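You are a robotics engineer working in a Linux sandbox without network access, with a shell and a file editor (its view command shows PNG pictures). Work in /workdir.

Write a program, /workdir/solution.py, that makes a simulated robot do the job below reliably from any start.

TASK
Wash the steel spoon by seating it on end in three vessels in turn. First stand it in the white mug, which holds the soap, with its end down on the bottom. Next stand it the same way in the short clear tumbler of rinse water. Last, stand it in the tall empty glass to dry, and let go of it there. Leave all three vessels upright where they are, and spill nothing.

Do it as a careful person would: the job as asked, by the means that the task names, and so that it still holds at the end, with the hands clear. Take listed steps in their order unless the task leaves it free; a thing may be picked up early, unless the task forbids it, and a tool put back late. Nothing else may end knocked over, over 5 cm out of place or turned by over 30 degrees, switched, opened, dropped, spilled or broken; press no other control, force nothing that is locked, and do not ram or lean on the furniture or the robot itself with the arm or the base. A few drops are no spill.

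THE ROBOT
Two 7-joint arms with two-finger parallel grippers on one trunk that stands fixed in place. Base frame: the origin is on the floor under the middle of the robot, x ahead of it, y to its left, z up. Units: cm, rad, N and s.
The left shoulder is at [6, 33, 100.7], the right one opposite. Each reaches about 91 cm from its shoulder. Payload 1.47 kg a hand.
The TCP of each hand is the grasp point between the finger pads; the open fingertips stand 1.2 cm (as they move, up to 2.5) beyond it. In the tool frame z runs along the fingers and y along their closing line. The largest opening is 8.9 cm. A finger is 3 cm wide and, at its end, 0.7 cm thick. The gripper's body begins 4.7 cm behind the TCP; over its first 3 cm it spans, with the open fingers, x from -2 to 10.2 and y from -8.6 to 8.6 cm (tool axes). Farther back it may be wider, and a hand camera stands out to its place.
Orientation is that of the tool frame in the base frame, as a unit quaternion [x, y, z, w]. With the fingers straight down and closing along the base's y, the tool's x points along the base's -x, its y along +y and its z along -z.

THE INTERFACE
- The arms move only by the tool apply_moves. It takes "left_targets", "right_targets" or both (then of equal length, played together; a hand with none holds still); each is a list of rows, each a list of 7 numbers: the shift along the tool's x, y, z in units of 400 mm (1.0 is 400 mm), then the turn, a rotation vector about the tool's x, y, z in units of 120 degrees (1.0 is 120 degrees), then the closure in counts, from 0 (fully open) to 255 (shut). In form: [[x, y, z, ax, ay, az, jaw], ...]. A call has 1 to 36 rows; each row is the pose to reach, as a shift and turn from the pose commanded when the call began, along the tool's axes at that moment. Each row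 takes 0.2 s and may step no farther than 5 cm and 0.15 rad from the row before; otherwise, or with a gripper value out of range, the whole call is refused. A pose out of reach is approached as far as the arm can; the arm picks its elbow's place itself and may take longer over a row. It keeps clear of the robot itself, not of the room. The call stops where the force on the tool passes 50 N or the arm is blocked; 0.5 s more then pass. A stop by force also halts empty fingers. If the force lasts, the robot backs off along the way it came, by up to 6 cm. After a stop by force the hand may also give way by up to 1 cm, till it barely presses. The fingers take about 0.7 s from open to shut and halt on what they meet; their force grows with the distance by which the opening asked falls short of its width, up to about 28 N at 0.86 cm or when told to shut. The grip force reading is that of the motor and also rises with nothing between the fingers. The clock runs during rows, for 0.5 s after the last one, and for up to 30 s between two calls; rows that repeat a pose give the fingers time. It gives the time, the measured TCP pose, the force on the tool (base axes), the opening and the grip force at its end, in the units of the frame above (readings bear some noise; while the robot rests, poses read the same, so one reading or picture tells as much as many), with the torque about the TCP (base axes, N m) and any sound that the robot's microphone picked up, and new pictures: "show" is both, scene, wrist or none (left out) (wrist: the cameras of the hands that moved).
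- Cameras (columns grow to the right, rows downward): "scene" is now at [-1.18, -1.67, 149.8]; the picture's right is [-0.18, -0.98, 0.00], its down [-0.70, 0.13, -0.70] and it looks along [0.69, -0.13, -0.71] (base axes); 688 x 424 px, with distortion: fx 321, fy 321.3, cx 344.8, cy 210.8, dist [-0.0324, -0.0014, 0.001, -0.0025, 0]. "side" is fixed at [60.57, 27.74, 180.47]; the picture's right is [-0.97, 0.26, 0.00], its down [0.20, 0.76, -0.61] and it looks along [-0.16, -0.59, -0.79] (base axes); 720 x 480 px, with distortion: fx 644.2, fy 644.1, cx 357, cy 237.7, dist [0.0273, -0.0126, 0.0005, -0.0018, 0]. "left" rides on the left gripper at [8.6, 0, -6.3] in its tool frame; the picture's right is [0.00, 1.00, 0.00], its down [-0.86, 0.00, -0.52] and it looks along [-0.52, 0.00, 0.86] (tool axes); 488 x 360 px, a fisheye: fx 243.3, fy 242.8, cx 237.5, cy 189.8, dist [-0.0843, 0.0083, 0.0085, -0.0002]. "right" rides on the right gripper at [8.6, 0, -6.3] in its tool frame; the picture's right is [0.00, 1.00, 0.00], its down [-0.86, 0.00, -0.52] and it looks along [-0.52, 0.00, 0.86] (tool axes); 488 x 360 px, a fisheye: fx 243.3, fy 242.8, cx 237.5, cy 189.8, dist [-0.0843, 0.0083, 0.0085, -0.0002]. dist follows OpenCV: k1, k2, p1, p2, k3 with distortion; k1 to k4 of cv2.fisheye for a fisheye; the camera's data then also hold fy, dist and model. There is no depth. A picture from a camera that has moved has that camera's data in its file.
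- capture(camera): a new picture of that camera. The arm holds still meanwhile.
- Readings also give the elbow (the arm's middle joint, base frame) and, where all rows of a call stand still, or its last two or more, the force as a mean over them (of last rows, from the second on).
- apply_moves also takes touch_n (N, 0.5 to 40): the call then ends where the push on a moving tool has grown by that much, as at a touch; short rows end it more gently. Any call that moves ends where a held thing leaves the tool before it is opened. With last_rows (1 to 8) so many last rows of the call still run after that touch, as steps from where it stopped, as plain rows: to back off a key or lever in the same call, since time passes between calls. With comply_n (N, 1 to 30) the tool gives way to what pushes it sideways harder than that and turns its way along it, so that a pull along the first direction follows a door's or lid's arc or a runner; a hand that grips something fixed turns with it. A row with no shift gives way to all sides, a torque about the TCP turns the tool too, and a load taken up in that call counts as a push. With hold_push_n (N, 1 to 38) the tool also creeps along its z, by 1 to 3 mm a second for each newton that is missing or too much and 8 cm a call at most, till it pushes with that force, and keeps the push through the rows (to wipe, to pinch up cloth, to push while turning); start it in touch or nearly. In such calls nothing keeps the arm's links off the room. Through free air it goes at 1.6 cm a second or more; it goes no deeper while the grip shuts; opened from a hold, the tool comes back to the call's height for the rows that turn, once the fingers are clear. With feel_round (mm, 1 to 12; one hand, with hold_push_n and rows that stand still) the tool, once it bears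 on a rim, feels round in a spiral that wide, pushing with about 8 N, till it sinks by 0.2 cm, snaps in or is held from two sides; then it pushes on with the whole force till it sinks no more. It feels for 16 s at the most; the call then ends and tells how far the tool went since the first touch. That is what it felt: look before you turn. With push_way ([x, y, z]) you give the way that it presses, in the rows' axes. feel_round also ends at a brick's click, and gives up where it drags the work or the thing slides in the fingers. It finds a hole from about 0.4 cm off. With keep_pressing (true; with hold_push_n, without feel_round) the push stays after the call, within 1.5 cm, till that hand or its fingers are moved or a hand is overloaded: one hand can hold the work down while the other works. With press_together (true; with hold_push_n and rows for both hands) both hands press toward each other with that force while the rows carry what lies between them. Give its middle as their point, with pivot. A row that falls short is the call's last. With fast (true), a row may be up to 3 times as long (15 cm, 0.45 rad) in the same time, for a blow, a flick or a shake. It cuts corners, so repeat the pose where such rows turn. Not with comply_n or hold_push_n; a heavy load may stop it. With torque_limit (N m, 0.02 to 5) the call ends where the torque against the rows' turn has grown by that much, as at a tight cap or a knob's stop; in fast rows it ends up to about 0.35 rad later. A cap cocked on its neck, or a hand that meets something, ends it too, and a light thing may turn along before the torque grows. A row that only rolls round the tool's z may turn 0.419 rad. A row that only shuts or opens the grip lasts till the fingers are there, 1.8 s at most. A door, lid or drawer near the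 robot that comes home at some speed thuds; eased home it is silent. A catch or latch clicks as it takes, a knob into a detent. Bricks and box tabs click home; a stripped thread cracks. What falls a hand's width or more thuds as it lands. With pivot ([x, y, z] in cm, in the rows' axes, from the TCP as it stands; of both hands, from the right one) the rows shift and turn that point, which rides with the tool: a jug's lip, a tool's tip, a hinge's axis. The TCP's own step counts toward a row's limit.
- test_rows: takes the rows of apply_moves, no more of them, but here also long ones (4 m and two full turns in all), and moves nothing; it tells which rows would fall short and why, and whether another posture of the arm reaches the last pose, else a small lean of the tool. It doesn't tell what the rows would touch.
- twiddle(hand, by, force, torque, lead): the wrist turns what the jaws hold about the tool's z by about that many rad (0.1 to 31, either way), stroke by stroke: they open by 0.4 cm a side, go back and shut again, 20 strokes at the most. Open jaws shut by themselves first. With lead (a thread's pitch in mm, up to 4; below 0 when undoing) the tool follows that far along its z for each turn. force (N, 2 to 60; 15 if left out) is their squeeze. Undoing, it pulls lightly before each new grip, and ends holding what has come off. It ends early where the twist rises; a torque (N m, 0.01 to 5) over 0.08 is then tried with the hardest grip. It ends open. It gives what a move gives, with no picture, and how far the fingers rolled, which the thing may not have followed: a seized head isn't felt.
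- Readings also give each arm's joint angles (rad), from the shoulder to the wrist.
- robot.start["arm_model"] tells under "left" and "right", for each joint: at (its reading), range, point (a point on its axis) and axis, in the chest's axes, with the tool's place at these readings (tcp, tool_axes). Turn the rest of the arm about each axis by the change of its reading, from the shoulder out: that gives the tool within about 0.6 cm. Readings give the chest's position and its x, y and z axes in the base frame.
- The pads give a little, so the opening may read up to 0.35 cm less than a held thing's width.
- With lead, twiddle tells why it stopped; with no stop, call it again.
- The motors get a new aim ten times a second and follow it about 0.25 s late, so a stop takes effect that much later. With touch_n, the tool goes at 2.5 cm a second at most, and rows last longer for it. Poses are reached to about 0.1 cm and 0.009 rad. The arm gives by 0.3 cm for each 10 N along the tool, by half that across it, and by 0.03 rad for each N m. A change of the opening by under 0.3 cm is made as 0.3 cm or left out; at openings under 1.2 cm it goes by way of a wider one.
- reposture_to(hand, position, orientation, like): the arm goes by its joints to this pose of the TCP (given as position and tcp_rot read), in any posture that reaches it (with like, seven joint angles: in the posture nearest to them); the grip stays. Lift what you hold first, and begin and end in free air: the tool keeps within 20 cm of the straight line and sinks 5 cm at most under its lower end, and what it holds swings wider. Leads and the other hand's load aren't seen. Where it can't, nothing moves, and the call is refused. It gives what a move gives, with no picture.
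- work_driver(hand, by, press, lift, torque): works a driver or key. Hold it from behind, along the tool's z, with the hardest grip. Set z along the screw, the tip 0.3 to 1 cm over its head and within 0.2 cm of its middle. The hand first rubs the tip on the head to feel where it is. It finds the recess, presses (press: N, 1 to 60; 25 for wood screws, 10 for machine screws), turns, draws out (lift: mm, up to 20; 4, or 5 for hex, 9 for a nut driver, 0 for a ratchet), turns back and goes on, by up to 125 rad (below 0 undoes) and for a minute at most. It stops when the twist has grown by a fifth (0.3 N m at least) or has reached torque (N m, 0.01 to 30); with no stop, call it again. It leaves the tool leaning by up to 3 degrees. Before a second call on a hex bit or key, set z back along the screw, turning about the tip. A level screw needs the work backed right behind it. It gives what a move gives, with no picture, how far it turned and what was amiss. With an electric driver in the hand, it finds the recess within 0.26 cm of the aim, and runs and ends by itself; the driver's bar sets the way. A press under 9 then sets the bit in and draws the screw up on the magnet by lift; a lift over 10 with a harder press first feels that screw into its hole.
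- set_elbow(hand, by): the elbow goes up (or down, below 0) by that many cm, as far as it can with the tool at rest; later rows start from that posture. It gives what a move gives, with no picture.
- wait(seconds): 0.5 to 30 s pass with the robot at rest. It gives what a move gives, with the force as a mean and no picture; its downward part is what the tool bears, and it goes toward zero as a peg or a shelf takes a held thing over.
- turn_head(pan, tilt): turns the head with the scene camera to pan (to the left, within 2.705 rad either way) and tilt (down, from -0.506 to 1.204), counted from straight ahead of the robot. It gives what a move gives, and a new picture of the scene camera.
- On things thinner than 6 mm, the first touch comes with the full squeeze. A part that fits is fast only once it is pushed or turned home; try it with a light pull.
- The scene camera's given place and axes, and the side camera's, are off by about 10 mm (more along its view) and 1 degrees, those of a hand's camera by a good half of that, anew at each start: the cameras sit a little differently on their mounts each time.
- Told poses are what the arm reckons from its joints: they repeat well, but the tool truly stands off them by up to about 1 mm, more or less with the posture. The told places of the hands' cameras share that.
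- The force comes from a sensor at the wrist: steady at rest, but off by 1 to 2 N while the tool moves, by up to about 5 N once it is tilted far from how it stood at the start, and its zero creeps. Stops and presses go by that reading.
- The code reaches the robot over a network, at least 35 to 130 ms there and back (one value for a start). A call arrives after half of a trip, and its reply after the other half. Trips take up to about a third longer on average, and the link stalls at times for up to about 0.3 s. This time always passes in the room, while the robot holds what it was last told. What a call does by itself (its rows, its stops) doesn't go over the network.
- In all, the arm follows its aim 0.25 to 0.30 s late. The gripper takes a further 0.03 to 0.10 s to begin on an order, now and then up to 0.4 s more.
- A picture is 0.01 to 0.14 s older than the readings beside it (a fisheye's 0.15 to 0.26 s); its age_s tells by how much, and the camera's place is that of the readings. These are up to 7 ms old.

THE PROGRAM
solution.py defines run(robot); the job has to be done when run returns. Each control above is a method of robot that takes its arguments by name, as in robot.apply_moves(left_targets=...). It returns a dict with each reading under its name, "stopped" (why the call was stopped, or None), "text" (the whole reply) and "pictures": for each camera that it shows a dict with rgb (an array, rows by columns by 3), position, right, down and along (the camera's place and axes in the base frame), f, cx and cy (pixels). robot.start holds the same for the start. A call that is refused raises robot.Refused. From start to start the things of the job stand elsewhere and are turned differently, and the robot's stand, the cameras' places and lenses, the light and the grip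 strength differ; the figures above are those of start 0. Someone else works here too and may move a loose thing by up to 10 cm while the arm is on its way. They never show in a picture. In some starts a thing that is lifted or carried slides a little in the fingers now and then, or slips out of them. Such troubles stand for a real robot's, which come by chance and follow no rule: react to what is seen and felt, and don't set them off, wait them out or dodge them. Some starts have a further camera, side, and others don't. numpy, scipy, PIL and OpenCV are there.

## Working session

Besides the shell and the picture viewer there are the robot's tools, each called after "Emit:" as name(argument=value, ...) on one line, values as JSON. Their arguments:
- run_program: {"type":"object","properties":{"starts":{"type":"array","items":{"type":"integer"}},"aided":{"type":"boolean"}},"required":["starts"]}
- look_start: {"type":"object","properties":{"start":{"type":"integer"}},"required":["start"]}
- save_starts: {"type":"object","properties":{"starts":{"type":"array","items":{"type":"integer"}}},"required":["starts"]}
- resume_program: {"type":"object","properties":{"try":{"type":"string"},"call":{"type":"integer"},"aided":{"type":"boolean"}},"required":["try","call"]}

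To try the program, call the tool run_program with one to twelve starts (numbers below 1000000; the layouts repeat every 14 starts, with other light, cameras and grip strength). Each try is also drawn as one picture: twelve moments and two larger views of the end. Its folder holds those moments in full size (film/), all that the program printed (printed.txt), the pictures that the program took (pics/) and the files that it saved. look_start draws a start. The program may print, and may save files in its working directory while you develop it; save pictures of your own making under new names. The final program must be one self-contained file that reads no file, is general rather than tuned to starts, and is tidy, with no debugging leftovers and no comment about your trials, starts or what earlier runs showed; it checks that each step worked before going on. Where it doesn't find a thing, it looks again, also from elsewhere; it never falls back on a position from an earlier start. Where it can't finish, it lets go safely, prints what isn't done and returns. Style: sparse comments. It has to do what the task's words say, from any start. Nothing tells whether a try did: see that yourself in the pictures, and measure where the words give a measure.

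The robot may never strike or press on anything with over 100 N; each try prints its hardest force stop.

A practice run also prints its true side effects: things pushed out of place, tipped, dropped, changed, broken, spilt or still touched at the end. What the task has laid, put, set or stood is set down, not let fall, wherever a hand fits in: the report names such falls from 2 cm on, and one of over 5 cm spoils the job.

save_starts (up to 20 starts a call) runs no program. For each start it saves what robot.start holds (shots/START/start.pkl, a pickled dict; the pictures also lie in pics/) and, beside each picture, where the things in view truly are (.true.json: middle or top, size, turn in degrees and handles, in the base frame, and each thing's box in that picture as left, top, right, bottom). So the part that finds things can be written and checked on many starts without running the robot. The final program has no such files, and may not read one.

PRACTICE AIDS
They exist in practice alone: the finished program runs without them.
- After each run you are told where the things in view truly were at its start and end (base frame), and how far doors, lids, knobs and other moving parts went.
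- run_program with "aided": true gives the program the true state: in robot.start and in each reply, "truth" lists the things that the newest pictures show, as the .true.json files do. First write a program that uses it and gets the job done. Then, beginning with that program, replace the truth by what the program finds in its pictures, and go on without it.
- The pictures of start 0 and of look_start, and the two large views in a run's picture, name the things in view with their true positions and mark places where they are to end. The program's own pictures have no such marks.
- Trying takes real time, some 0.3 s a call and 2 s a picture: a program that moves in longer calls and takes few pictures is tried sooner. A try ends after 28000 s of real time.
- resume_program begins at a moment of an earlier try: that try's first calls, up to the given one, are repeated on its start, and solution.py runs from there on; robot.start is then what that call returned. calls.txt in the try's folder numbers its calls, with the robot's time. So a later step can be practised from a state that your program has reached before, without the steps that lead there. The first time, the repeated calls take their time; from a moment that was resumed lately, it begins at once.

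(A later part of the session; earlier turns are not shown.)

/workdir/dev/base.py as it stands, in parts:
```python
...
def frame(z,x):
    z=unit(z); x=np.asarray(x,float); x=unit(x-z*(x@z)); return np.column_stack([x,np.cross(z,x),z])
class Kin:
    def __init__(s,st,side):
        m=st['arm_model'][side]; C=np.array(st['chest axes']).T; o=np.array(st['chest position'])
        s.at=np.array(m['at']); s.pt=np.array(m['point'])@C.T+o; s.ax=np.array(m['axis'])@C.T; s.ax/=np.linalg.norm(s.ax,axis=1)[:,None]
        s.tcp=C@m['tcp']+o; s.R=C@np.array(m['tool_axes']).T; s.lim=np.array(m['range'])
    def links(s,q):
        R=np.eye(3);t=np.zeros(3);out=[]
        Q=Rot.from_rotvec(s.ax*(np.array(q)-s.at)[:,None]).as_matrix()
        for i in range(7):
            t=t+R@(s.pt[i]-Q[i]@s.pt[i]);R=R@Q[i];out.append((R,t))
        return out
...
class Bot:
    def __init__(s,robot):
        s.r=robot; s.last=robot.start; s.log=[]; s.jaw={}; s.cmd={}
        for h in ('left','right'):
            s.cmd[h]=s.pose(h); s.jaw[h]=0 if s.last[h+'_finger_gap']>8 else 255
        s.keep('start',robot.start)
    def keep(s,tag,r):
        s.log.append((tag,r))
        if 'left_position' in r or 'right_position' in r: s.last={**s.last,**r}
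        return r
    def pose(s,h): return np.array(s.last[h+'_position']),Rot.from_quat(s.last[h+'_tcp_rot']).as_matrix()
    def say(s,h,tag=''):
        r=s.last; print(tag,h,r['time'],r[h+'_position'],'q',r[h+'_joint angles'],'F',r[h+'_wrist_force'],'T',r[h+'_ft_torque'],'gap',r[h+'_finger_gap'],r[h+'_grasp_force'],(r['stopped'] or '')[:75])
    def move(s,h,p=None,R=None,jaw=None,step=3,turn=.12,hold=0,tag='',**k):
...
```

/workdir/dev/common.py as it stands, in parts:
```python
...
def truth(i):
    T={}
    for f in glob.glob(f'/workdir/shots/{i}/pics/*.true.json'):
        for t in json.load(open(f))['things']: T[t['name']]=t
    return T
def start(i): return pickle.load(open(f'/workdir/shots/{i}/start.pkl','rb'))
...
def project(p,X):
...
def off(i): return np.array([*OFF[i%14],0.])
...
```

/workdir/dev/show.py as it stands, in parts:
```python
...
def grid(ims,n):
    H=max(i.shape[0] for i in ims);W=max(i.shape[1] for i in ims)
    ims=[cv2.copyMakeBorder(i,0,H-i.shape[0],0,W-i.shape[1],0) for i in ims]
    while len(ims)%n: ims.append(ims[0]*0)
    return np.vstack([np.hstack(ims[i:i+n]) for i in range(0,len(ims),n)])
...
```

Emit:
run_program(starts=[9], aided=true)

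```text
start 9: the program ran to its end; ended at 205 s after 133 calls; force stops 0; side effects: none; picture: runs/004_start9/film.png
truly, at the start (base frame, cm): spoon middle [71.7, -9.7, 92.4], turned 0.0 degrees; mug middle [49.5, -34.9, 96.2], turned 72.0 degrees; tumbler middle [56.2, -20.8, 96.1], turned -136.0 degrees; tall glass middle [63.5, -34.1, 99.0], turned 121.0 degrees; black pot middle [55.6, 14.5, 96.8], turned -163.0 degrees
truly, at the end (base frame, cm): spoon middle [65.7, -7.9, 92.4], turned -23.0 degrees; mug middle [49.5, -34.9, 96.2], turned 72.0 degrees; tumbler middle [56.2, -20.8, 96.1], turned -136.0 degrees; tall glass middle [63.5, -34.1, 99.0], turned 121.0 degrees; black pot middle [56.9, 15.0, 96.8], turned -172.0 degrees; dishwasher program dial middle [44.5, -5.0, 79.5], turned to 0.0 degrees (shut 0.0, open 240.0); dishwasher power button middle [45.4, 1.0, 78.9], slid to -0.0 (shut 0.0, open 0.2); colander middle [80.3, 11.5, 98.5], turned -148.0 degrees; lid middle [88.0, -17.0, 100.9], turned 180.0 degrees; parsley jar middle [88.0, -17.0, 96.4], turned 180.0 degrees; dressing bottle middle [81.2, -33.0, 101.9], turned -158.0 degrees; lid middle [81.2, -33.0, 111.7], turned -158.0 degrees; paper towel roll middle [100.8, -3.5, 105.5], turned -110.0 degrees; salt canister middle [100.8, -15.0, 98.4], turned -150.0 degrees; lid middle [100.8, -15.0, 104.9], turned -150.0 degrees
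truly, parts that move: dishwasher program dial turns from 0 (shut) to 240 (open) degrees: 0 at the start, 0 to 0 on the way, 0 at the end; dishwasher power button slides from 0 (shut) to 2 (open) mm: -0 at the start, -0 to -0 on the way, -0 at the end
eld thing left the tool;
   waited [64.2, -9.7, 92.4] 0.0 tilt 17 in tool [ 1.24 -0.21  5.19] gap 0.0 [0.0, -0.1, 0.3] 
   before [64.3, -10.6, 92.4] -5.0 tilt 17 in tool [ 1.19 -1.01  5.08] gap 2.41 [-0.1, -0.1, -0.1] 
0 7
   shut [64.3, -10.5, 92.4] -4.0 tilt 17 in tool [-2.38  0.07  1.8 ] gap 1.01 [-0.1, -0.5, 0.3] 
   lift [64.3, -10.5, 96.3] -4.0 tilt 17 in tool [-2.41  0.03  1.84] gap 1.01 [-0.3, -0.6, -0.5] 
   waited [64.3, -10.5, 96.3] -4.0 tilt 17 in tool [-2.4   0.02  1.81] gap 1.01 [-0.2, -0.6, -0.6] 
   before [65.0, -8.9, 92.4] -2.0 tilt 14 in tool [-2.33  0.54  6.73] gap 2.44 [-0.1, -0.2, 0.1] 
0 5
   shut [65.0, -9.0, 92.4] -6.0 tilt 15 in tool [-4.4  -0.16  1.83] gap 1.12 [-0.3, -0.3, 0.4] 
   lift [65.0, -9.1, 96.3] -6.0 tilt 15 in tool [-4.39 -0.23  1.83] gap 1.12 [-0.1, -0.2, -0.5] 
   waited [65.0, -9.1, 96.3] -6.0 tilt 15 in tool [-4.4  -0.22  1.8 ] gap 1.12 [-0.1, -0.2, -0.5] 
   before [65.0, -9.7, 92.4] -6.0 tilt 14 in tool [-4.42 -0.19  6.62] gap 2.49 [0.1, 0.0, 0.0] 
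0 3.5
   shut [65.0, -9.9, 92.4] -10.0 tilt 9 in tool [-5.91 -0.27  1.86] gap 1.12 [0.3, -0.1, 0.9] 
   lift [65.0, -9.9, 96.3] -10.0 tilt 9 in tool [-5.93 -0.28  1.87] gap 1.12 [-0.1, -0.1, -0.4] 
   waited [65.0, -9.9, 96.3] -10.0 tilt 10 in tool [-5.93 -0.28  1.84] gap 1.12 [0.1, -0.2, -0.5] 
   before [65.0, -9.6, 92.4] -10.0 tilt 14 in tool [-5.88 -0.12  6.72] gap 2.41 [0.0, 0.0, -0.1] 
0 2
   shut [65.1, -9.7, 92.4] -14.0 tilt 2 in tool [-7.48 -0.07  1.98] gap 0.0 [0.3, -0.7, 2.7] 
   lift [65.1, -9.7, 92.4] -14.0 tilt 4 in tool [-7.5  -0.09  5.79] gap 0.0 [-0.1, -0.3, 0.1] 
   waited [65.1, -9.7, 92.4] -14.0 tilt 4 in tool [-7.49 -0.11  5.77] gap 0.0 [0.3, -0.3, 0.2] 
   before [65.2, -9.0, 92.4] -19.0 tilt 0 in tool [-7.53  0.54  6.68] gap 2.41 [-0.2, -0.4, 0.0] 
10 3
   shut [65.3, -8.9, 92.4] -21.0 tilt 3 in tool [-4.96  0.08  3.01] gap 0.0 [0.6, -0.2, 2.0] 
   lift [65.3, -8.9, 92.4] -21.0 tilt 4 in tool [-4.84  0.11  3.94] gap 0.0 [0.3, 0.0, -0.1]  the held thing left the tool;
   waited [65.3, -8.9, 92.4] -21.0 tilt 4 in tool [-4.84  0.11  3.94] gap 0.0 [0.4, -0.1, -0.2] 
   before [65.7, -7.8, 92.4] -21.0 tilt 0 in tool [-4.22  1.82  7.63] gap 2.41 [0.1, -0.2, -0.1] 
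0 1.2
   shut [65.7, -7.8, 92.4] -21.0 tilt 0 in tool [-7.31  0.29  3.6 ] gap 0.0 [1.7, -9.6, 22.4] 
   lift [65.7, -7.8, 92.4] -21.0 tilt 0 in tool [-8.88 -0.86  5.12] gap 0.0 [3.1, 2.1, 16.0] 
   waited [65.7, -7.8, 92.4] -21.0 tilt 0 in tool [-8.88 -0.85  5.12] gap 0.0 [2.8, 1.7, 16.4]
```

```bash
cd /workdir; head -22 runs/004*/printed.txt
```

```text
   before [71.7, -9.7, 92.4] 0.0 tilt 0 in tool [-3.31  0.43 18.08] gap 8.88 [0.3, 0.2, -0.7] 
25 10.5
   shut [72.1, -9.7, 92.4] 0.0 tilt 0 in tool [ 1.82 -0.03  1.6 ] gap 0.67 [0.1, 0.1, 0.1] 
   lift [72.2, -9.7, 96.2] 0.0 tilt 0 in tool [ 1.78 -0.04  1.66] gap 0.67 [0.8, 0.3, -1.6] 
   waited [72.2, -9.6, 96.2] 0.0 tilt 0 in tool [1.74 0.05 1.63] gap 0.67 [0.7, 0.2, -1.6] 
   before [65.6, -9.4, 92.4] 0.0 tilt 0 in tool [3.64 0.15 6.04] gap 2.41 [0.9, 0.2, -0.9] 
25 8
   shut [65.6, -9.4, 92.4] 0.0 tilt 1 in tool [-0.12 -0.03  2.43] gap 0.84 [0.8, 0.2, -0.6] 
   lift [65.6, -9.4, 96.2] 0.0 tilt 1 in tool [-0.12 -0.02  2.47] gap 0.84 [0.6, 0.2, -1.6] 
   waited [65.6, -9.4, 96.2] 0.0 tilt 1 in tool [-0.11 -0.01  2.46] gap 0.84 [0.6, 0.1, -1.5] 
   before [65.0, -9.5, 92.4] 0.0 tilt 0 in tool [1.92 0.05 6.86] gap 2.49 [0.6, 0.3, -0.9] 
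25 6
   shut [65.0, -9.5, 92.4] -1.0 tilt 0 in tool [-1.96 -0.    3.26] gap 1.01 [0.6, 0.4, -0.7] 
   lift [64.9, -9.5, 96.3] 0.0 tilt 0 in tool [-1.87 -0.    3.24] gap 1.01 [0.7, 0.3, -1.5] 
   waited [64.9, -9.5, 96.3] 0.0 tilt 0 in tool [-1.88 -0.    3.23] gap 1.01 [0.7, 0.1, -1.4] 
   before [64.9, -9.5, 92.4] 0.0 tilt 0 in tool [0.17 0.04 7.74] gap 2.49 [0.6, -0.1, -0.8] 
0 10
   shut [64.9, -9.5, 92.4] 0.0 tilt 1 in tool [ 0.56 -0.02  1.83] gap 0.76 [-0.2, -0.2, 0.5] 
   lift [64.2, -9.7, 92.4] 0.0 tilt 17 in tool [ 1.23 -0.23  5.18] gap 0.0 [-0.1, -0.1, 0.2]  the held thing left the tool;
   waited [64.2, -9.7, 92.4] 0.0 tilt 17 in tool [ 1.24 -0.21  5.19] gap 0.0 [0.0, -0.1, 0.3] 
   before [64.3, -10.6, 92.4] -5.0 tilt 17 in tool [ 1.19 -1.01  5.08] gap 2.41 [-0.1, -0.1, -0.1] 
0 7
```

```bash
mkdir -p /workdir/src; cd /workdir/src
cat > 0_head.py <<'E'
"""Stand a spoon, bowl down, in the mug, the tumbler and the tall glass, and leave it in the last.

One hand picks the spoon up near its middle and passes it to the other, which holds the
handle's end by its flat faces. Lengths are in cm, and poses are 4 x 4 matrices.
"""
from collections import namedtuple
from itertools import combinations, product

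import cv2
import numpy as np
from scipy.optimize import least_squares
from scipy.spatial.transform import Rotation

X, Y, Z = np.eye(3)
COUNTER = 91.5
OPEN = 8.9
FINGERTIP = 2.5

Vessel = namedtuple("Vessel", "rim height floor radius")
VESSELS = {
    "mug": Vessel(3.7, 9.5, 1.0, 4.0),
    "tumbler": Vessel(3.8, 9.2, 1.5, 4.0),
    "tall glass": Vessel(4.0, 15.0, 1.5, 4.6),
}

# The spoon as it lies, from the handle's end to the bowl's tip: half width, edge and keel height.
SPOON_LENGTH = 18.9
SPOON_PROFILE = np.array([
    (0.0, 0.45, 0.25, 0.0), (0.5, 0.62, 0.3, 0.03), (2.0, 0.62, 0.42, 0.15), (4.0, 0.57, 0.62, 0.35),
    (6.0, 0.50, 0.85, 0.58), (8.0, 0.42, 1.1, 0.8), (10.5, 0.33, 1.3, 1.0), (12.3, 0.33, 1.1, 0.7),
    (13.0, 0.90, 1.0, 0.4), (14.0, 1.60, 1.0, 0.1), (15.5, 1.95, 1.2, 0.0), (17.0, 1.70, 1.45, 0.4),
    (18.3, 0.95, 1.7, 1.1), (18.9, 0.20, 1.8, 1.6)])

# The fitted kitchen as boxes, from the front right corner of the counter's top.
FURNITURE = np.array([
    [(-1, 0, -92), (65, 200, 0)],
    [(-11.5, -80, -92), (70, -1.5, 90)],
    [(-19.5, -10, -20), (-11, -5.5, 70)],
    [(33, -2, 43.5), (70, 70, 130)],
    [(30, 25, 47.5), (34, 40, 53)],
    [(45, -2, 0), (70, 70, 28)]])
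UNSURVEYED = np.array([[(0, 0, 0), (45, 75, 16)], [(30, 0, 0), (45, 25, 22)]])


class Trouble(Exception):
    """A step did not work out."""


class SpoonLost(Trouble):
    """The spoon is no longer in the hand."""


def unit(v):
    return v / np.linalg.norm(v, axis=-1, keepdims=True)


def turn(axis, angle):
    """Rotations about a coordinate axis, for any array of angles."""
    i, j = (axis + 1) % 3, (axis + 2) % 3
    rot = np.zeros(np.shape(angle) + (3, 3))
    rot[..., axis, axis] = 1
    rot[..., i, i] = rot[..., j, j] = np.cos(angle)
    rot[..., j, i] = np.sin(angle)
    rot[..., i, j] = -rot[..., j, i]
    return rot


def axes(z, x):
    z = unit(z)
    x = unit(x - z * np.sum(x * z, -1, keepdims=True))
    return np.stack(np.broadcast_arrays(x, np.cross(z, x), z), -1)


def pose(rot=np.eye(3), at=(0, 0, 0)):
    out = np.zeros(np.broadcast_shapes(np.shape(rot)[:-2], np.shape(at)[:-1]) + (4, 4))
    out[..., :3, :3], out[..., :3, 3], out[..., 3, 3] = rot, at, 1
    return out


def nudge(six):
    return pose(Rotation.from_rotvec(six[..., 3:]).as_matrix(), six[..., :3])


def place(frame, points):
    return points @ np.swapaxes(frame[..., :3, :3], -1, -2) + frame[..., None, :3, 3]


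inv = np.linalg.inv
norm = np.linalg.norm


def spoon_shape(s):
    return [np.interp(s, SPOON_PROFILE[:, 0], column) for column in SPOON_PROFILE.T[1:]]


def spoon_point(s):
    _, edge, keel = spoon_shape(s)
    return np.stack([s, np.zeros_like(s), (edge + keel) / 2], -1)


E
cat > 1_arm.py <<'E'
# ---------------------------------------------------------------- arms and room

def chain(start, end, radius, count):
    return [(*point, radius) for point in np.linspace(start, end, count)]


LINK_BALLS = {link: np.array(balls) for link, balls in {
    1: chain((0, 6, 5), (0, 0, 18), 5.5, 2),
    2: chain((2, -3, -6), (5.2, -6.5, 0), 5.2, 2),
    3: chain((0, 0, 0), (-7.7, 0, 9), 5.0, 3) + chain((-7.7, 0, 14), (-7.7, 0, 19), 4.6, 2),
    4: chain((0, 1, -11), (0, 6, 0), 4.4, 4),
    5: chain((0, 0, 0), (-7.6, 0, 0), 4.5, 3) + chain((-7.6, 0, 4), (-7.6, 0, 8), 4.3, 2),
}.items()}
LINK_COUNT = sum(map(len, LINK_BALLS.values()))
FINGER_COUNT = 24
HEAD_BALLS = np.array(chain((-8, 0, 80), (-8, 0, 140), 6, 7) + [(-5, 0, 151, 11)])
HAND_CAMERA = pose(axes(np.array([-0.52, 0, 0.86]), Y), (8.6, 0, -6.3))


def hand_balls(gap):
    """Spheres round the gripper in its tool frame, the fingers first."""
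    fingers, body = [], []
    for side in (-1, 1):
        for x in (-0.8, 0.8):
            fingers += chain((x, side * (gap / 2 + 0.3), 1.8), (x, side * (gap / 2 + 0.4), -0.4), 0.8, 3)
            fingers += chain((x / 2, side * (gap / 2 + 1.0), -1.6), (x / 2, side * 2.0, -4.5), 1.3, 3)
        body += chain((0, side * (gap / 2 + 2.2), -2.5), (0, side * (gap * 0.4 + 4.0), -4.2), 1.2, 2)
        body += [(0, side * (gap * 0.2 + 4.2), -6.0, 1.2)]
        body += [(0, side * 3.0, -6.5, 2.6), (0, side * 2.5, -9.5, 3.2), (0, side * 1.7, -13, 3.8)]
    body += [(0, 0, -6.8, 2.7), (0, 4.5, -16, 1.4), (8.6, 0, -7.6, 2.4)]
    body += chain((4.2, 0, -11.8), (6.5, 0, -10), 1.2, 2) + chain((-4.6, 0, -9.3), (-4.6, 0, -11.8), 2.3, 2)
    return np.array(fingers + body)


def spoon_balls():
    s = np.linspace(0.5, SPOON_LENGTH - 1, 10)
    return np.column_stack([spoon_point(s), spoon_shape(s)[0] + 0.6])


class Arm:
    """Kinematics, shape and latest readings of one arm."""

    def __init__(self, name, start):
        model = start["arm_model"][name]
        points = np.array(model["point"] + [model["tcp"]])
        self.name = name
        self.shoulder = points[0] + start["chest position"]
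        self.offsets, self.signs = np.zeros((7, 3)), np.zeros(7)
        rot = np.eye(3)
        for i, axis in enumerate(unit(np.array(model["axis"]))):
            rot = rot @ Rotation.from_rotvec(-axis * model["at"][i]).as_matrix()
            self.offsets[i] = rot @ (points[i + 1] - points[i])
            self.signs[i] = np.sign((rot @ axis).sum())
        self.low, self.high = (np.array(model["range"]) + (0.15, -0.15)).T
        self.low[[3, 5]], self.high[[3, 5]] = (0.68, -1.1), (2.65, 2.4)
        self.spoon = None
        self.jaw = round(255 * (1 - start[name + "_finger_gap"] / OPEN))
        self.read(start)
        self.aim = self.tool

    def read(self, reply):
        self.q = np.array(reply[self.name + "_joint angles"])
        self.gap = reply[self.name + "_finger_gap"]
        self.force = np.array(reply[self.name + "_wrist_force"])
        self.tool = pose(Rotation.from_quat(reply[self.name + "_tcp_rot"]).as_matrix(),
                         reply[self.name + "_position"])

    def frames(self, q):
        """The poses of the seven links and of the tool."""
        rot, at, out = np.eye(3), self.shoulder, []
        for i in range(7):
            rot = rot @ turn(2 - i % 2, self.signs[i] * q[..., i])
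            out.append(pose(rot, at))
            at = at + rot @ self.offsets[i]
        return out + [pose(rot @ turn(2, np.pi), at)]

    def balls(self, q, gap, spoon=None):
        frames = self.frames(q)
        parts = [(frames[link], balls) for link, balls in LINK_BALLS.items()] + [(frames[7], hand_balls(gap))]
        if spoon is not None:
            parts.append((frames[7] @ spoon, spoon_balls()))
        centres = np.concatenate([place(frame, balls[:, :3]) for frame, balls in parts], -2)
        return centres.astype(np.float32), np.concatenate([balls[:, 3] for _, balls in parts]).astype(np.float32)

    def within_limits(self, q):
        return np.all((q > self.low) & (q < self.high), -1)

    def postures(self, tools, swivels=20):
        """Joint angles that reach the tool poses, and the index of the pose for each."""
        upper, fore = self.offsets[:3].sum(0), self.offsets[3:5].sum(0)
        crank = -self.offsets[5, 0]
        rot7 = tools[:, None, :3, :3] @ turn(2, np.pi)
        hub = tools[:, None, :3, 3] - rot7[..., 2] * self.offsets[5:, 2].sum() - self.shoulder
        hub = np.einsum("...ji,...j->...i", rot7, hub)
        radial, axial = np.hypot(hub[..., 0], hub[..., 1]), hub[..., 2]

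        def elbow(span2):
            bend = np.arccos(np.clip((span2 - upper @ upper - fore @ fore) / (2 * norm(upper) * norm(fore)), -1, 1))
            q4 = bend + np.arctan2(upper[0], upper[2]) - np.arctan2(fore[0], fore[2])
            return q4, turn(1, -q4) @ upper + fore

        swivel = np.tile(np.linspace(-np.pi, np.pi, swivels, endpoint=False) + 0.01, 2)
        flip = np.repeat([-1, 1], swivels)
        _, wrist = elbow((flip * radial + crank) ** 2 + axial ** 2)
        wy = np.minimum(0.98 * np.abs(wrist[..., 0]), radial) * np.sin(swivel)
        hx = flip * np.sqrt(np.maximum(radial ** 2 - wy ** 2, 0))
        q7 = np.arctan2(wy, hx) - np.arctan2(hub[..., 1], hub[..., 0])
        q4, wrist = elbow((hx + crank) ** 2 + wy ** 2 + axial ** 2)
        sine = -wy / (wrist[..., 0] - 1e-9)
        q5 = np.arctan2(sine, np.sign(np.cos(swivel)) * np.sqrt(np.maximum(1 - sine ** 2, 0)))
        q6 = np.arctan2(wrist[..., 0] * np.cos(q5), wrist[..., 2]) - np.arctan2(hx + crank, axial)
        good = (np.abs(sine) <= 1) & (q4 > self.low[3]) & (q4 < self.high[3])
        index = np.nonzero(good)[0]
        q4, q5, q6, q7 = q4[good], q5[good], q6[good], q7[good]
        rot3 = rot7[index, 0] @ turn(2, -q7) @ turn(1, -q6) @ turn(2, -q5) @ turn(1, -q4)
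        q1, q3 = np.arctan2(rot3[:, 1, 2], rot3[:, 0, 2]), np.arctan2(rot3[:, 2, 1], -rot3[:, 2, 0])
        q2 = np.arccos(np.clip(rot3[:, 2, 2], -1, 1))
        q = np.vstack([np.column_stack([q1, q2, q3, q4, q5, q6, q7]),
                       np.column_stack([q1 + np.pi, -q2, q3 + np.pi, q4, q5, q6, q7])])
        q = (q * self.signs + np.pi) % (2 * np.pi) - np.pi
        good = self.within_limits(q)
        return q[good], np.tile(index, 2)[good]

    def shifted(self, q, shift, steps=4):
        """The postures after a straight move of the tool, and whether the arm gets there."""
        goal = self.frames(q)[7]
        goal[:, :3, 3] += shift
        for left in [*range(steps, 0, -1), 1, 1]:
            frames = self.frames(q)
            spin = np.stack([frames[i][:, :3, 2 - i % 2] * self.signs[i] for i in range(7)], 1)
            lever = np.stack([frames[7][:, :3, 3] - frames[i][:, :3, 3] for i in range(7)], 1)
            jac = np.concatenate([np.cross(spin, lever), 30 * spin], 2)
            twist = np.cross(frames[7][:, :3, :3], goal[:, :3, :3], axis=1).sum(2) / 2
            error = np.concatenate([goal[:, :3, 3] - frames[7][:, :3, 3], 30 * twist], 1)
            gram = np.swapaxes(jac, 1, 2) @ jac + 0.1 * np.eye(6)
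            q = q + np.clip(jac @ np.linalg.solve(gram, error[..., None] / left), -0.25, 0.25)[..., 0]
        return q, (norm(error, axis=1) < 0.15) & self.within_limits(q)


def box_distance(excess):
    return np.sqrt(sum(np.maximum(e, 0) ** 2 for e in excess)) + np.minimum(np.maximum.reduce(excess), 0)


def ball_distance(centres, others, radii):
    others = others.astype(np.float32)
    squared = (centres ** 2).sum(-1)[..., None] + (others ** 2).sum(-1)[..., None, :]
    squared -= 2 * centres @ np.swapaxes(others, -1, -2)
    return (np.sqrt(np.maximum(squared, 0)) - radii.astype(np.float32)).min(-1)


def crowding(room):
    """The cost of having only so much room to spare."""
    return 3 * np.exp(-np.maximum(room, 0) / 1.2) + np.where(room < 0, 100 - 20 * room, 0)


class Room:
    """The furniture, and the things on the counter as upright cylinders (x, y, radius, foot, top)."""

    def __init__(self, corner):
        self.corner = corner
        self.vessels = {}
        self.clutter = []

    def point(self, *at):
        return place(self.corner, np.array([at], float))[0]

    def cylinders(self):
        return self.clutter + [(*at, VESSELS[name].radius, 0, VESSELS[name].height)
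                               for name, at in self.vessels.items()]

    def clearance(self, arm, q, gap, spoon=None, other=None):
        """The room that each posture leaves, beyond a margin that is wider for the links."""
        if len(q) > 1500:
            return np.concatenate([self.clearance(arm, part, gap, spoon, other)
                                   for part in np.array_split(q, len(q) // 750)])
        centres, radii = arm.balls(q, gap, spoon)
        radii[:LINK_COUNT] += 1.5
        local = np.moveaxis(place(inv(self.corner), centres), -1, 0).astype(np.float32)
        boxes = FURNITURE if self.vessels else np.concatenate([FURNITURE, UNSURVEYED])
        gaps = [box_distance([np.maximum(a - v, v - b) for v, a, b in zip(local, *box)]) - 0.5
                for box in boxes.tolist()]
        gaps[0][:, LINK_COUNT:LINK_COUNT + FINGER_COUNT] += 4
        x, y, z = np.moveaxis(centres, -1, 0)
        for cx, cy, radius, foot, top in np.array(self.cylinders()).tolist():
            gaps.append(box_distance([np.hypot(x - cx, y - cy) - radius,
                                      np.maximum(z - COUNTER - top, COUNTER + foot - z)]))
        gaps.append(ball_distance(centres, HEAD_BALLS[:, :3], HEAD_BALLS[:, 3]))
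        if other is not None:
            gaps.append(ball_distance(centres, *other.balls(other.q, other.gap, other.spoon)) - 1)
        return (np.minimum.reduce(gaps) - radii).min(-1)

    def options(self, arm, tools, gap, back=None, spoon=None, other=None):
        """Postures for the tool poses, after backing off by `back`: angles, pose index and cost."""
        q, index = arm.postures(tools)
        room = self.clearance(arm, q, gap, spoon if back is None else None, other)
        strain = np.exp((arm.low - q) / 0.12).sum(1) + np.exp((q - arm.high) / 0.12).sum(1)
        good = room > 0
        for _ in range(0 if back is None else 2):
            q, index, room, strain = q[good], index[good], room[good], strain[good]
            q, good = arm.shifted(q, np.broadcast_to(back, (len(tools), 3))[index] / 2)
            room = np.minimum(room, self.clearance(arm, q, gap, None, other))
            good &= room > 0
        strain += np.exp((arm.low - q) / 0.12).sum(1) + np.exp((q - arm.high) / 0.12).sum(1)
        cost = crowding(room) + 0.4 * strain + 0.15 * norm(q - arm.q, axis=1)
        return q[good], index[good], cost[good]

    def exposure(self, points):
        """How far points lie outside the part of the counter where a spoon is carried."""
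        local = place(inv(self.corner), points)
        return np.maximum(7 - local[..., 0], 0) + np.maximum(local[..., 1] - 38, 0)

    def route(self, arm, goal, other, rng):
        """Postures on a clear way to the goal, straight in the joints between them."""
        ends = np.array([arm.q, goal])
        end_room = np.minimum(self.clearance(arm, ends, arm.gap, arm.spoon, other), 1.5) - 0.3
        count = int(np.clip(np.abs(goal - arm.q).max() / 0.25, 4, 10))

        def judge(paths, count):
            mix = np.linspace(0, 1, count, endpoint=False)[:, None]
            q = (paths[:, :-1, None] * (1 - mix) + paths[:, 1:, None] * mix).reshape(-1, 7)
            room = self.clearance(arm, q, arm.gap, arm.spoon, other)
            need = np.minimum((end_room + 2 * norm(q[:, None] - ends, axis=2)).min(1), 1.2)
            cost = 0.3 * np.maximum(4 - room, 0) ** 2
            if arm.spoon is not None:
                middle = place(arm.frames(q)[7] @ arm.spoon, spoon_point(np.array([11.0])))[:, 0]
                cost += 0.5 * self.exposure(middle) + 0.2 * np.maximum(middle[:, 2] - COUNTER - 28, 0)
            lack = np.maximum(need - room, 0).reshape(len(paths), -1).max(1)
            length = np.sqrt(3 * (np.diff(paths, axis=1) ** 2).sum((1, 2)))
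            return length + cost.reshape(len(paths), -1).mean(1) + 5 * lack + 3 * (lack > 0), lack

        best = np.linspace(arm.q, goal, 4)
        cost, lack = judge(best[None], 30)
        if lack[0] == 0 and cost[0] < norm(goal - arm.q) + 1:
            return [goal]
        for attempt in range(5):
            best = np.linspace(arm.q, goal, 4)
            for spread in np.geomspace(0.5 + 0.2 * attempt, 0.06, 10 + 3 * attempt):
                paths = np.repeat(best[None], 50, 0)
                noise = rng.normal(size=(49, 1, 7)) + 0.7 * rng.normal(size=(49, 2, 7))
                noise *= spread * rng.uniform(0.2, 1, (49, 1, 1))
                paths[1:, 1:3] = np.clip(paths[1:, 1:3] + noise, arm.low, arm.high)
                best = paths[np.argmin(judge(paths, count + 3 * attempt)[0])]
            if judge(best[None], 40)[1][0] < 0.3:
                return list(best[1:])
        raise Trouble(f"no clear way for the {arm.name} arm")


def cheapest(index, cost, count):
    """For each of `count` poses its least cost, and the option that has it."""
    least, which = np.full(count, np.inf), np.zeros(count, int)
    order = np.argsort(-cost)
    least[index[order]], which[index[order]] = cost[order], order
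    return least, which


# ---------------------------------------------------------------- grips, as tool poses in the spoon's frame

def edge_grip(s, lean, side):
    """From above across the handle, with the lowest edge of the fingers on the counter."""
    rot = axes(np.array([np.sin(lean), 0, -np.cos(lean)]), side * X)
    shift = 1.5 * np.cos(lean) * np.clip(lean / 0.35, -1, 1)
    return pose(rot, np.array([s + shift, 0, 1.5 * abs(np.sin(lean))]) - FINGERTIP * rot[:, 2])


def flat_grip(s, slant, side, camera):
    """On the spoon's faces, the fingers slanted from square to it toward the bowl."""
    along = unit(spoon_point(s + 1.5) - spoon_point(s - 1.5))
    z = along * np.sin(slant) + side * Y * np.cos(slant)
    return pose(axes(z, camera * along), spoon_point(s) - 0.8 * z)


def stood(at, vessel):
    """Poses of the spoon on its tip in a vessel, and a cost for each by its lean."""
    tip = spoon_point(SPOON_LENGTH)
    upright = axes(spoon_point(1.5) - spoon_point(16.5), Y).T
    leans = [np.zeros(3)] + [0.14 * turn(2, a) @ X for a in np.arange(4) * np.pi / 2]
    rots = np.array([Rotation.from_rotvec(lean).as_matrix() @ turn(2, yaw) @ upright
                     for lean in leans for yaw in np.arange(24) * np.pi / 12])
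    tilt = np.repeat(np.cross(leans, Z), 24, 0)
    origin = np.array([*at, 0]) - rots @ spoon_point(16.5)
    origin[:, 2] = COUNTER + vessel.floor - (rots @ tip)[:, 2]
    return pose(rots, origin), 6 * norm(tilt, axis=1)


E
cd ../dev; cat > feas.py <<'E'
from common import *; import time
exec(open('../src/0_head.py').read()+open('../src/1_arm.py').read())
def true_room(i):
    T=truth(i); o=off(i); R=Room(pose(at=o+[42,-38,91.5]))
    for n in VESSELS:
        c=np.array(T[n]['centre'][:2]); a=np.radians(T[n]['yaw']); d=np.array([np.cos(a),np.sin(a)])
        if n=='mug': c=c-1.85*d; R.clutter.append((*(c+5.7*d),2,1,9))
        R.vessels[n]=c
    for x,y,r,f,t in ((55.6,19.5,12.4,0,10.6),(59.6,6.2,4.5,7.5,10),(80.3,16.5,13,0,14),(81.2,-28,3.3,0,21),(88,-12,2.5,0,10)): R.clutter.append((x+o[0],y+o[1],r,f,t))
    a=np.radians(T['spoon']['yaw']); sp=pose(turn(2,a),[*T['spoon']['centre'][:2],91.5])@pose(at=(-9.45,0,0))
    return R,sp
if __name__=='__main__':
    st=start(9); a=Arm('right',st); print(a.offsets.round(2),a.signs); print((a.frames(a.q)[7]-a.tool).round(3))
    q,ix=a.postures(a.tool[None]); print(len(q),np.abs(a.frames(q)[7]-a.tool).max(),norm(q-a.q,axis=1).min())
    R,sp=true_room(9); print('contact',R.clearance(a,np.array([[1.698,-0.518,-0.922,2.047,-1.415,1.058,-3.058],[1.625,-0.489,-0.874,2.091,-1.482,1.07,-3.054]]),0))
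    for i in range(14):
        st=start(i); R,sp=true_room(i); t=time.time()
        for h in ('left','right'):
            a=Arm(h,st); out=[]
            G=list(product((7,8.5,10),np.radians([-40,-30,-20,0,20,30,40]),(-1,1)))
            q,ix,c=R.options(a,sp@np.array([edge_grip(*g) for g in G]),2.4,back=8*Z)
            s='pick '+(f'{c.min():.1f} {np.round(G[ix[c.argmin()]],2)} n={len(set(ix))}' if len(c) else '--')
            for cam in (-1,1):
              for sl in (20,35,50,65):
                w=[]
                for n,v in VESSELS.items():
                    P,pc=stood(R.vessels[n],v); q,ix,c=R.options(a,P@flat_grip(1.6,np.radians(sl),1,cam),1,back=Z*(v.height-v.floor+2.5))
                    w.append((c+pc[ix]).min() if len(c) else 99)
                out.append(f'{max(w):4.1f}' if max(w)<99 else '  - ')
            print(i,h[0],'start room %.1f'%R.clearance(a,a.q[None],8.9)[0],'top',*out[:4],'| under',*out[4:],s,'%.0fs'%(time.time()-t))
E
python3 feas.py
```

```text
[[ 0.000e+00  0.000e+00  0.000e+00]
 [ 1.000e-02  0.000e+00  2.930e+01]
 [ 5.250e+00 -0.000e+00 -1.000e-02]
 [-7.750e+00 -0.000e+00  3.425e+01]
 [ 0.000e+00  0.000e+00  0.000e+00]
 [-7.600e+00  0.000e+00  9.700e+00]
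 [ 0.000e+00  0.000e+00  1.498e+01]] [1. 1. 1. 1. 1. 1. 1.]
[[ 0.    -0.     0.001  0.012]
 [-0.    -0.    -0.001 -0.007]
 [-0.001 -0.001  0.    -0.017]
 [ 0.     0.     0.     0.   ]]
12 0.011706209492331254 0.042478256600098324
contact [-0.76783276  0.3571577 ]
0 l start room 12.8 top  2.1   -    -    -  | under  2.2   -    -    -  pick 0.9 [8.5 0.7 1. ] n=6 2s
0 r start room 9.0 top  1.2  1.2  1.2  1.1 | under  0.9  0.9  0.9  1.4 pick 0.8 [ 7.    0.52 -1.  ] n=21 4s
1 l start room 12.7 top   -    -    -    -  | under   -    -    -    -  pick 1.9 [ 7.   -0.35  1.  ] n=6 1s
1 r start room 7.1 top  1.2  1.2  1.2  1.1 | under  0.9  0.9  1.0  1.1 pick 1.2 [7. 0. 1.] n=12 4s
2 l start room 15.2 top   -    -    -    -  | under   -    -    -    -  pick 2.0 [ 7.   -0.35  1.  ] n=6 1s
2 r start room 5.7 top  1.0  2.0  2.1   -  | under  0.9  1.0  1.9   -  pick 2.0 [ 7.   -0.35  1.  ] n=6 3s
3 l start room 15.7 top  1.1  2.0   -    -  | under  1.0  2.0   -    -  pick 1.8 [10.   -0.52 -1.  ] n=7 2s
3 r start room -2.4 top  2.0   -    -    -  | under  1.9   -    -    -  pick -- 3s
4 l start room 12.9 top   -    -    -    -  | under   -    -    -    -  pick 0.8 [7.  0.7 1. ] n=4 1s
4 r start room 3.9 top  1.2  1.2  1.6  2.1 | under  0.9  0.9  1.0  1.3 pick 0.7 [7.   0.52 1.  ] n=26 3s
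5 l start room 13.5 top  1.1  2.0   -    -  | under  0.9  1.8   -    -  pick 1.8 [ 7.   -0.35  1.  ] n=6 1s
5 r start room 1.7 top  1.0  2.0  2.1   -  | under  0.9  0.9  1.3  2.2 pick 1.4 [7. 0. 1.] n=12 3s
6 l start room 18.0 top   -    -    -    -  | under   -    -    -    -  pick 1.9 [ 7.   -0.35  1.  ] n=6 1s
6 r start room 8.4 top  1.1  1.1  1.1  2.0 | under  0.9  0.9  0.9  1.7 pick 1.2 [7. 0. 1.] n=12 3s
7 l start room 13.1 top  2.7   -    -    -  | under  1.9   -    -    -  pick 1.8 [ 7.   -0.35  1.  ] n=6 1s
7 r start room 3.6 top  2.0  3.2   -    -  | under  0.9  1.8  2.6   -  pick 1.4 [7. 0. 1.] n=12 3s
8 l start room 18.0 top  2.0   -    -    -  | under  2.0   -    -    -  pick 2.9 [ 7.   -0.52  1.  ] n=2 1s
8 r start room 9.3 top  1.1  1.1  1.1  2.1 | under  0.9  0.9  1.1  2.0 pick 2.0 [ 7.   -0.35  1.  ] n=8 3s
9 l start room 12.5 top   -    -    -    -  | under   -    -    -    -  pick 0.8 [ 7.    0.52 -1.  ] n=10 1s
9 r start room -0.7 top  1.2  1.2  1.2  1.1 | under  0.9  0.9  0.9  1.0 pick 0.6 [ 7.    0.35 -1.  ] n=18 3s
10 l start room 17.9 top  1.3   -    -    -  | under  1.2   -    -    -  pick 2.0 [8.5  0.35 1.  ] n=4 2s
10 r start room 6.3 top  1.0  1.0  2.0  2.9 | under  0.9  0.9  1.4  3.0 pick 1.8 [7. 0. 1.] n=6 4s
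11 l start room 13.7 top  1.9   -    -    -  | under  1.8   -    -    -  pick 2.6 [10.  -0.7  1. ] n=2 1s
11 r start room 3.3 top  1.0  2.1  2.7   -  | under  0.9  1.0  1.9   -  pick 2.8 [10.  -0.7 -1. ] n=4 3s
12 l start room 14.2 top  1.0  1.3   -    -  | under  0.9  1.3   -    -  pick 1.8 [ 7.   -0.35  1.  ] n=6 1s
12 r start room 8.4 top  1.0  1.0  1.9  2.1 | under  0.9  0.9  1.0  1.9 pick 1.9 [ 7.   -0.35  1.  ] n=12 4s
13 l start room 12.8 top  0.9  1.0  2.0   -  | under  0.9  0.9  1.9   -  pick 2.9 [ 8.5  -0.35  1.  ] n=6 1s
13 r start room -1.7 top  0.9  1.0  1.0  1.1 | under  1.0  1.0  0.9  0.9 pick 3.2 [ 8.5  -0.35 -1.  ] n=10 3s
```

```bash
cd /workdir/dev; cat > ov2.py <<'E'
from feas import *; from show import grid
def near(a,R,q,gap=0):
    c,r=a.balls(np.array(q),gap); l=place(inv(R.corner),c)
    for b in (1,2):
        d=box_distance([np.maximum(lo-v,v-hi) for v,lo,hi in zip(l.T,*FURNITURE[b])])-r; k=d.argmin(); print('  box',b,'ball',k,l[k].round(1),r[k],d[k].round(1))
def draw(st,r,p):
    im=np.ascontiguousarray(p['rgb'][:,:,::-1]); im=(255*(im/255.)**.55).astype(np.uint8).copy()
    for h in ('right',):
        a=Arm(h,st); m=np.zeros(im.shape[:2],np.uint8)
        for C,rad in zip(*a.balls(np.array(r[h+'_joint angles']),r[h+'_finger_gap'])):
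            if (C-p['position'])@p['along']<.5*norm(C-p['position']): continue
            F=axes(C-p['position'],np.array([1,.1,0])); t=np.linspace(0,6.3,30)
            cv2.fillPoly(m,[project(p,C+rad*(np.outer(np.cos(t),F[:,0])+np.outer(np.sin(t),F[:,1]))).astype(np.int32)],1)
        cv2.drawContours(im,cv2.findContours(m,cv2.RETR_LIST,1)[0],-1,(0,0,255))
    return im
if __name__=='__main__':
    st=start(9); a=Arm('right',st); R,sp=true_room(9)
    L=pickle.load(open('../runs/003_start9/log.pkl','rb'))
    for t,r in L:
        if r['stopped'] and 'blocked' in r['stopped']: print(t); near(a,R,r['right_joint angles'])
    for i in (3,9,13,5): print(i); near(Arm('right',start(i)),true_room(i)[0],start(i)['right_joint angles'],8.9)
    cv2.imwrite('m0.png',grid([draw(st,L[-2][1],L[-2][1]['pictures']['scene']),draw(st,L[-2][1],L[-1][1]['pictures']['side'])],2))
E
python3 ov2.py
```

```text
mid
  box 1 ball 6 [-21.9   4.7  42.1] 5.0 7.1
  box 2 ball 3 [-25.9  -5.1  33.7] 5.2 1.3
over
  box 1 ball 6 [-21.8   4.7  42.1] 5.0 7.1
  box 2 ball 3 [-25.9  -5.1  33.7] 5.2 1.2
in
  box 1 ball 6 [-22.5   5.5  42.4] 5.0 8.1
  box 2 ball 3 [-26.9  -4.5  34.4] 5.2 2.2
bottom
  box 1 ball 6 [-21.9   4.7  42. ] 5.0 7.1
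  box 2 ball 3 [-26.   -5.2  33.7] 5.2 1.3
out
  box 1 ball 6 [-21.9   4.8  41.9] 5.0 7.1
  box 2 ball 3 [-25.9  -5.1  33.7] 5.2 1.2

  box 1 ball 6 [-22.7   5.5  42.3] 5.0 8.2
  box 2 ball 3 [-27.   -4.6  34.4] 5.2 2.4
over
  box 1 ball 6 [-22.    4.7  41.9] 5.0 7.2
  box 2 ball 3 [-26.   -5.2  33.6] 5.2 1.3
in
  box 1 ball 6 [-22.8   5.5  42.3] 5.0 8.3
  box 2 ball 3 [-27.   -4.6  34.4] 5.2 2.3
bottom
  box 1 ball 6 [-22.8   5.5  42.1] 5.0 8.3
  box 2 ball 3 [-27.   -4.7  34.3] 5.2 2.4
gone
  box 1 ball 6 [-22.    4.8  41.6] 5.0 7.2
  box 2 ball 3 [-25.7  -5.4  33.4] 5.2 1.1
3
  box 1 ball 59 [-16.   -1.5  43.5] 2.3 2.2
  box 2 ball 46 [-20.6  -4.   43.6] 3.2 -1.3
9
  box 1 ball 13 [-14.    6.7  58.8] 4.5 4.0
  box 2 ball 8 [-23.7  -1.4  50.3] 4.6 1.3
13
  box 1 ball 43 [-8.9 -1.5 42.3] 1.2 -1.2
  box 2 ball 43 [-8.9 -1.5 42.3] 1.2 3.4
5
  box 1 ball 43 [-11.1   6.3  38.3] 1.2 6.6
  box 2 ball 8 [-26.2  -0.7  51.5] 4.6 3.7
```

View /workdir/dev/m0.png

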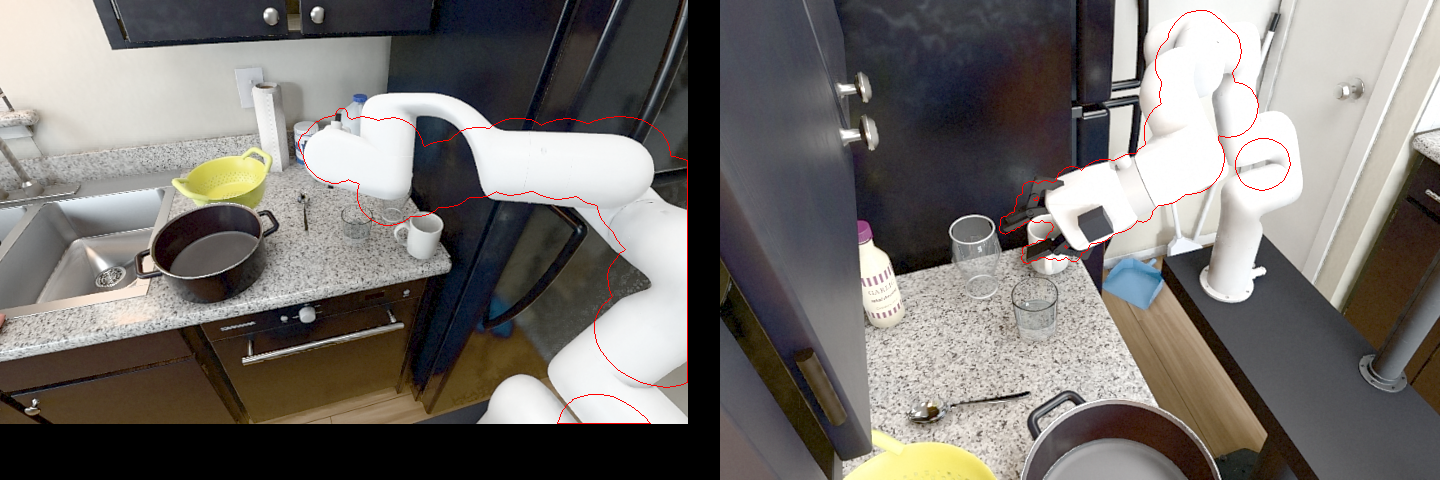

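```bash
cd /workdir/dev; python3 - <<'E'
s=open('../src/1_arm.py').read()
a=s.index('    1: chain((0, 6, 5)'); b=s.index('}.items()}')
s=s[:a]+'''    1: chain((0, 7, 0), (0, 7, 11), 5.5, 3) + chain((0, 0, 12), (0, 0, 18), 4.8, 2),
    2: [(2, 0, -6, 4.8)] + chain((5.2, 0, 0), (5.2, -6.5, 0), 5.0, 2),
    3: chain((-3.5, -6, 4), (-7, -4, 8), 4.6, 2) + chain((-7.7, 0, 8), (-7.7, 0, 21), 4.3, 4),
    4: chain((0, -3, -9), (0, -5, -4), 4.2, 2) + [(0, -5, 0, 4.5)],
    5: chain((0, 0, 0), (-7.6, 0, -0.5), 4.7, 3) + chain((-7.6, 0, 4), (-7.6, 0, 8), 4.3, 2),
'''+s[b:]
open('../src/1_arm.py','w').write(s)
E
python3 ov2.py | grep -A40 out | grep -v "box 1 ball [0-9] "; python3 -c "
from ov2 import *
st=start(9);L=pickle.load(open('../runs/003_start9/log.pkl','rb'))
cv2.imwrite('m0.png',grid([draw(st,L[-2][1],L[-2][1]['pictures']['scene'])[:,280:]]+[draw(start(i),start(i),start(i)['pictures']['scene'])[:,280:] for i in (2,14)],3))"
```

```text
out
  box 2 ball 8 [-22.4  -2.2  36.5] 4.6 -0.2

  box 2 ball 8 [-23.4  -1.7  37.1] 4.6 0.9
over
  box 2 ball 8 [-22.5  -2.2  36.4] 4.6 -0.2
in
  box 2 ball 8 [-23.4  -1.6  37.1] 4.6 0.9
bottom
  box 2 ball 8 [-23.5  -1.7  37. ] 4.6 0.9
gone
  box 2 ball 8 [-22.3  -2.2  36.2] 4.6 -0.3
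3
  box 1 ball 63 [-16.   -1.5  43.5] 2.3 2.2
  box 2 ball 50 [-20.6  -4.   43.6] 3.2 -1.3
9
  box 1 ball 15 [-13.4   0.7  56.6] 4.2 -1.3
  box 2 ball 14 [-17.8  -0.4  53.8] 4.2 0.9
13
  box 1 ball 47 [-8.9 -1.5 42.3] 1.2 -1.2
  box 2 ball 47 [-8.9 -1.5 42.3] 1.2 3.4
5
  box 1 ball 15 [-15.7   2.5  56.9] 4.2 1.6
  box 2 ball 14 [-20.2   0.9  54.5] 4.2 2.3
```

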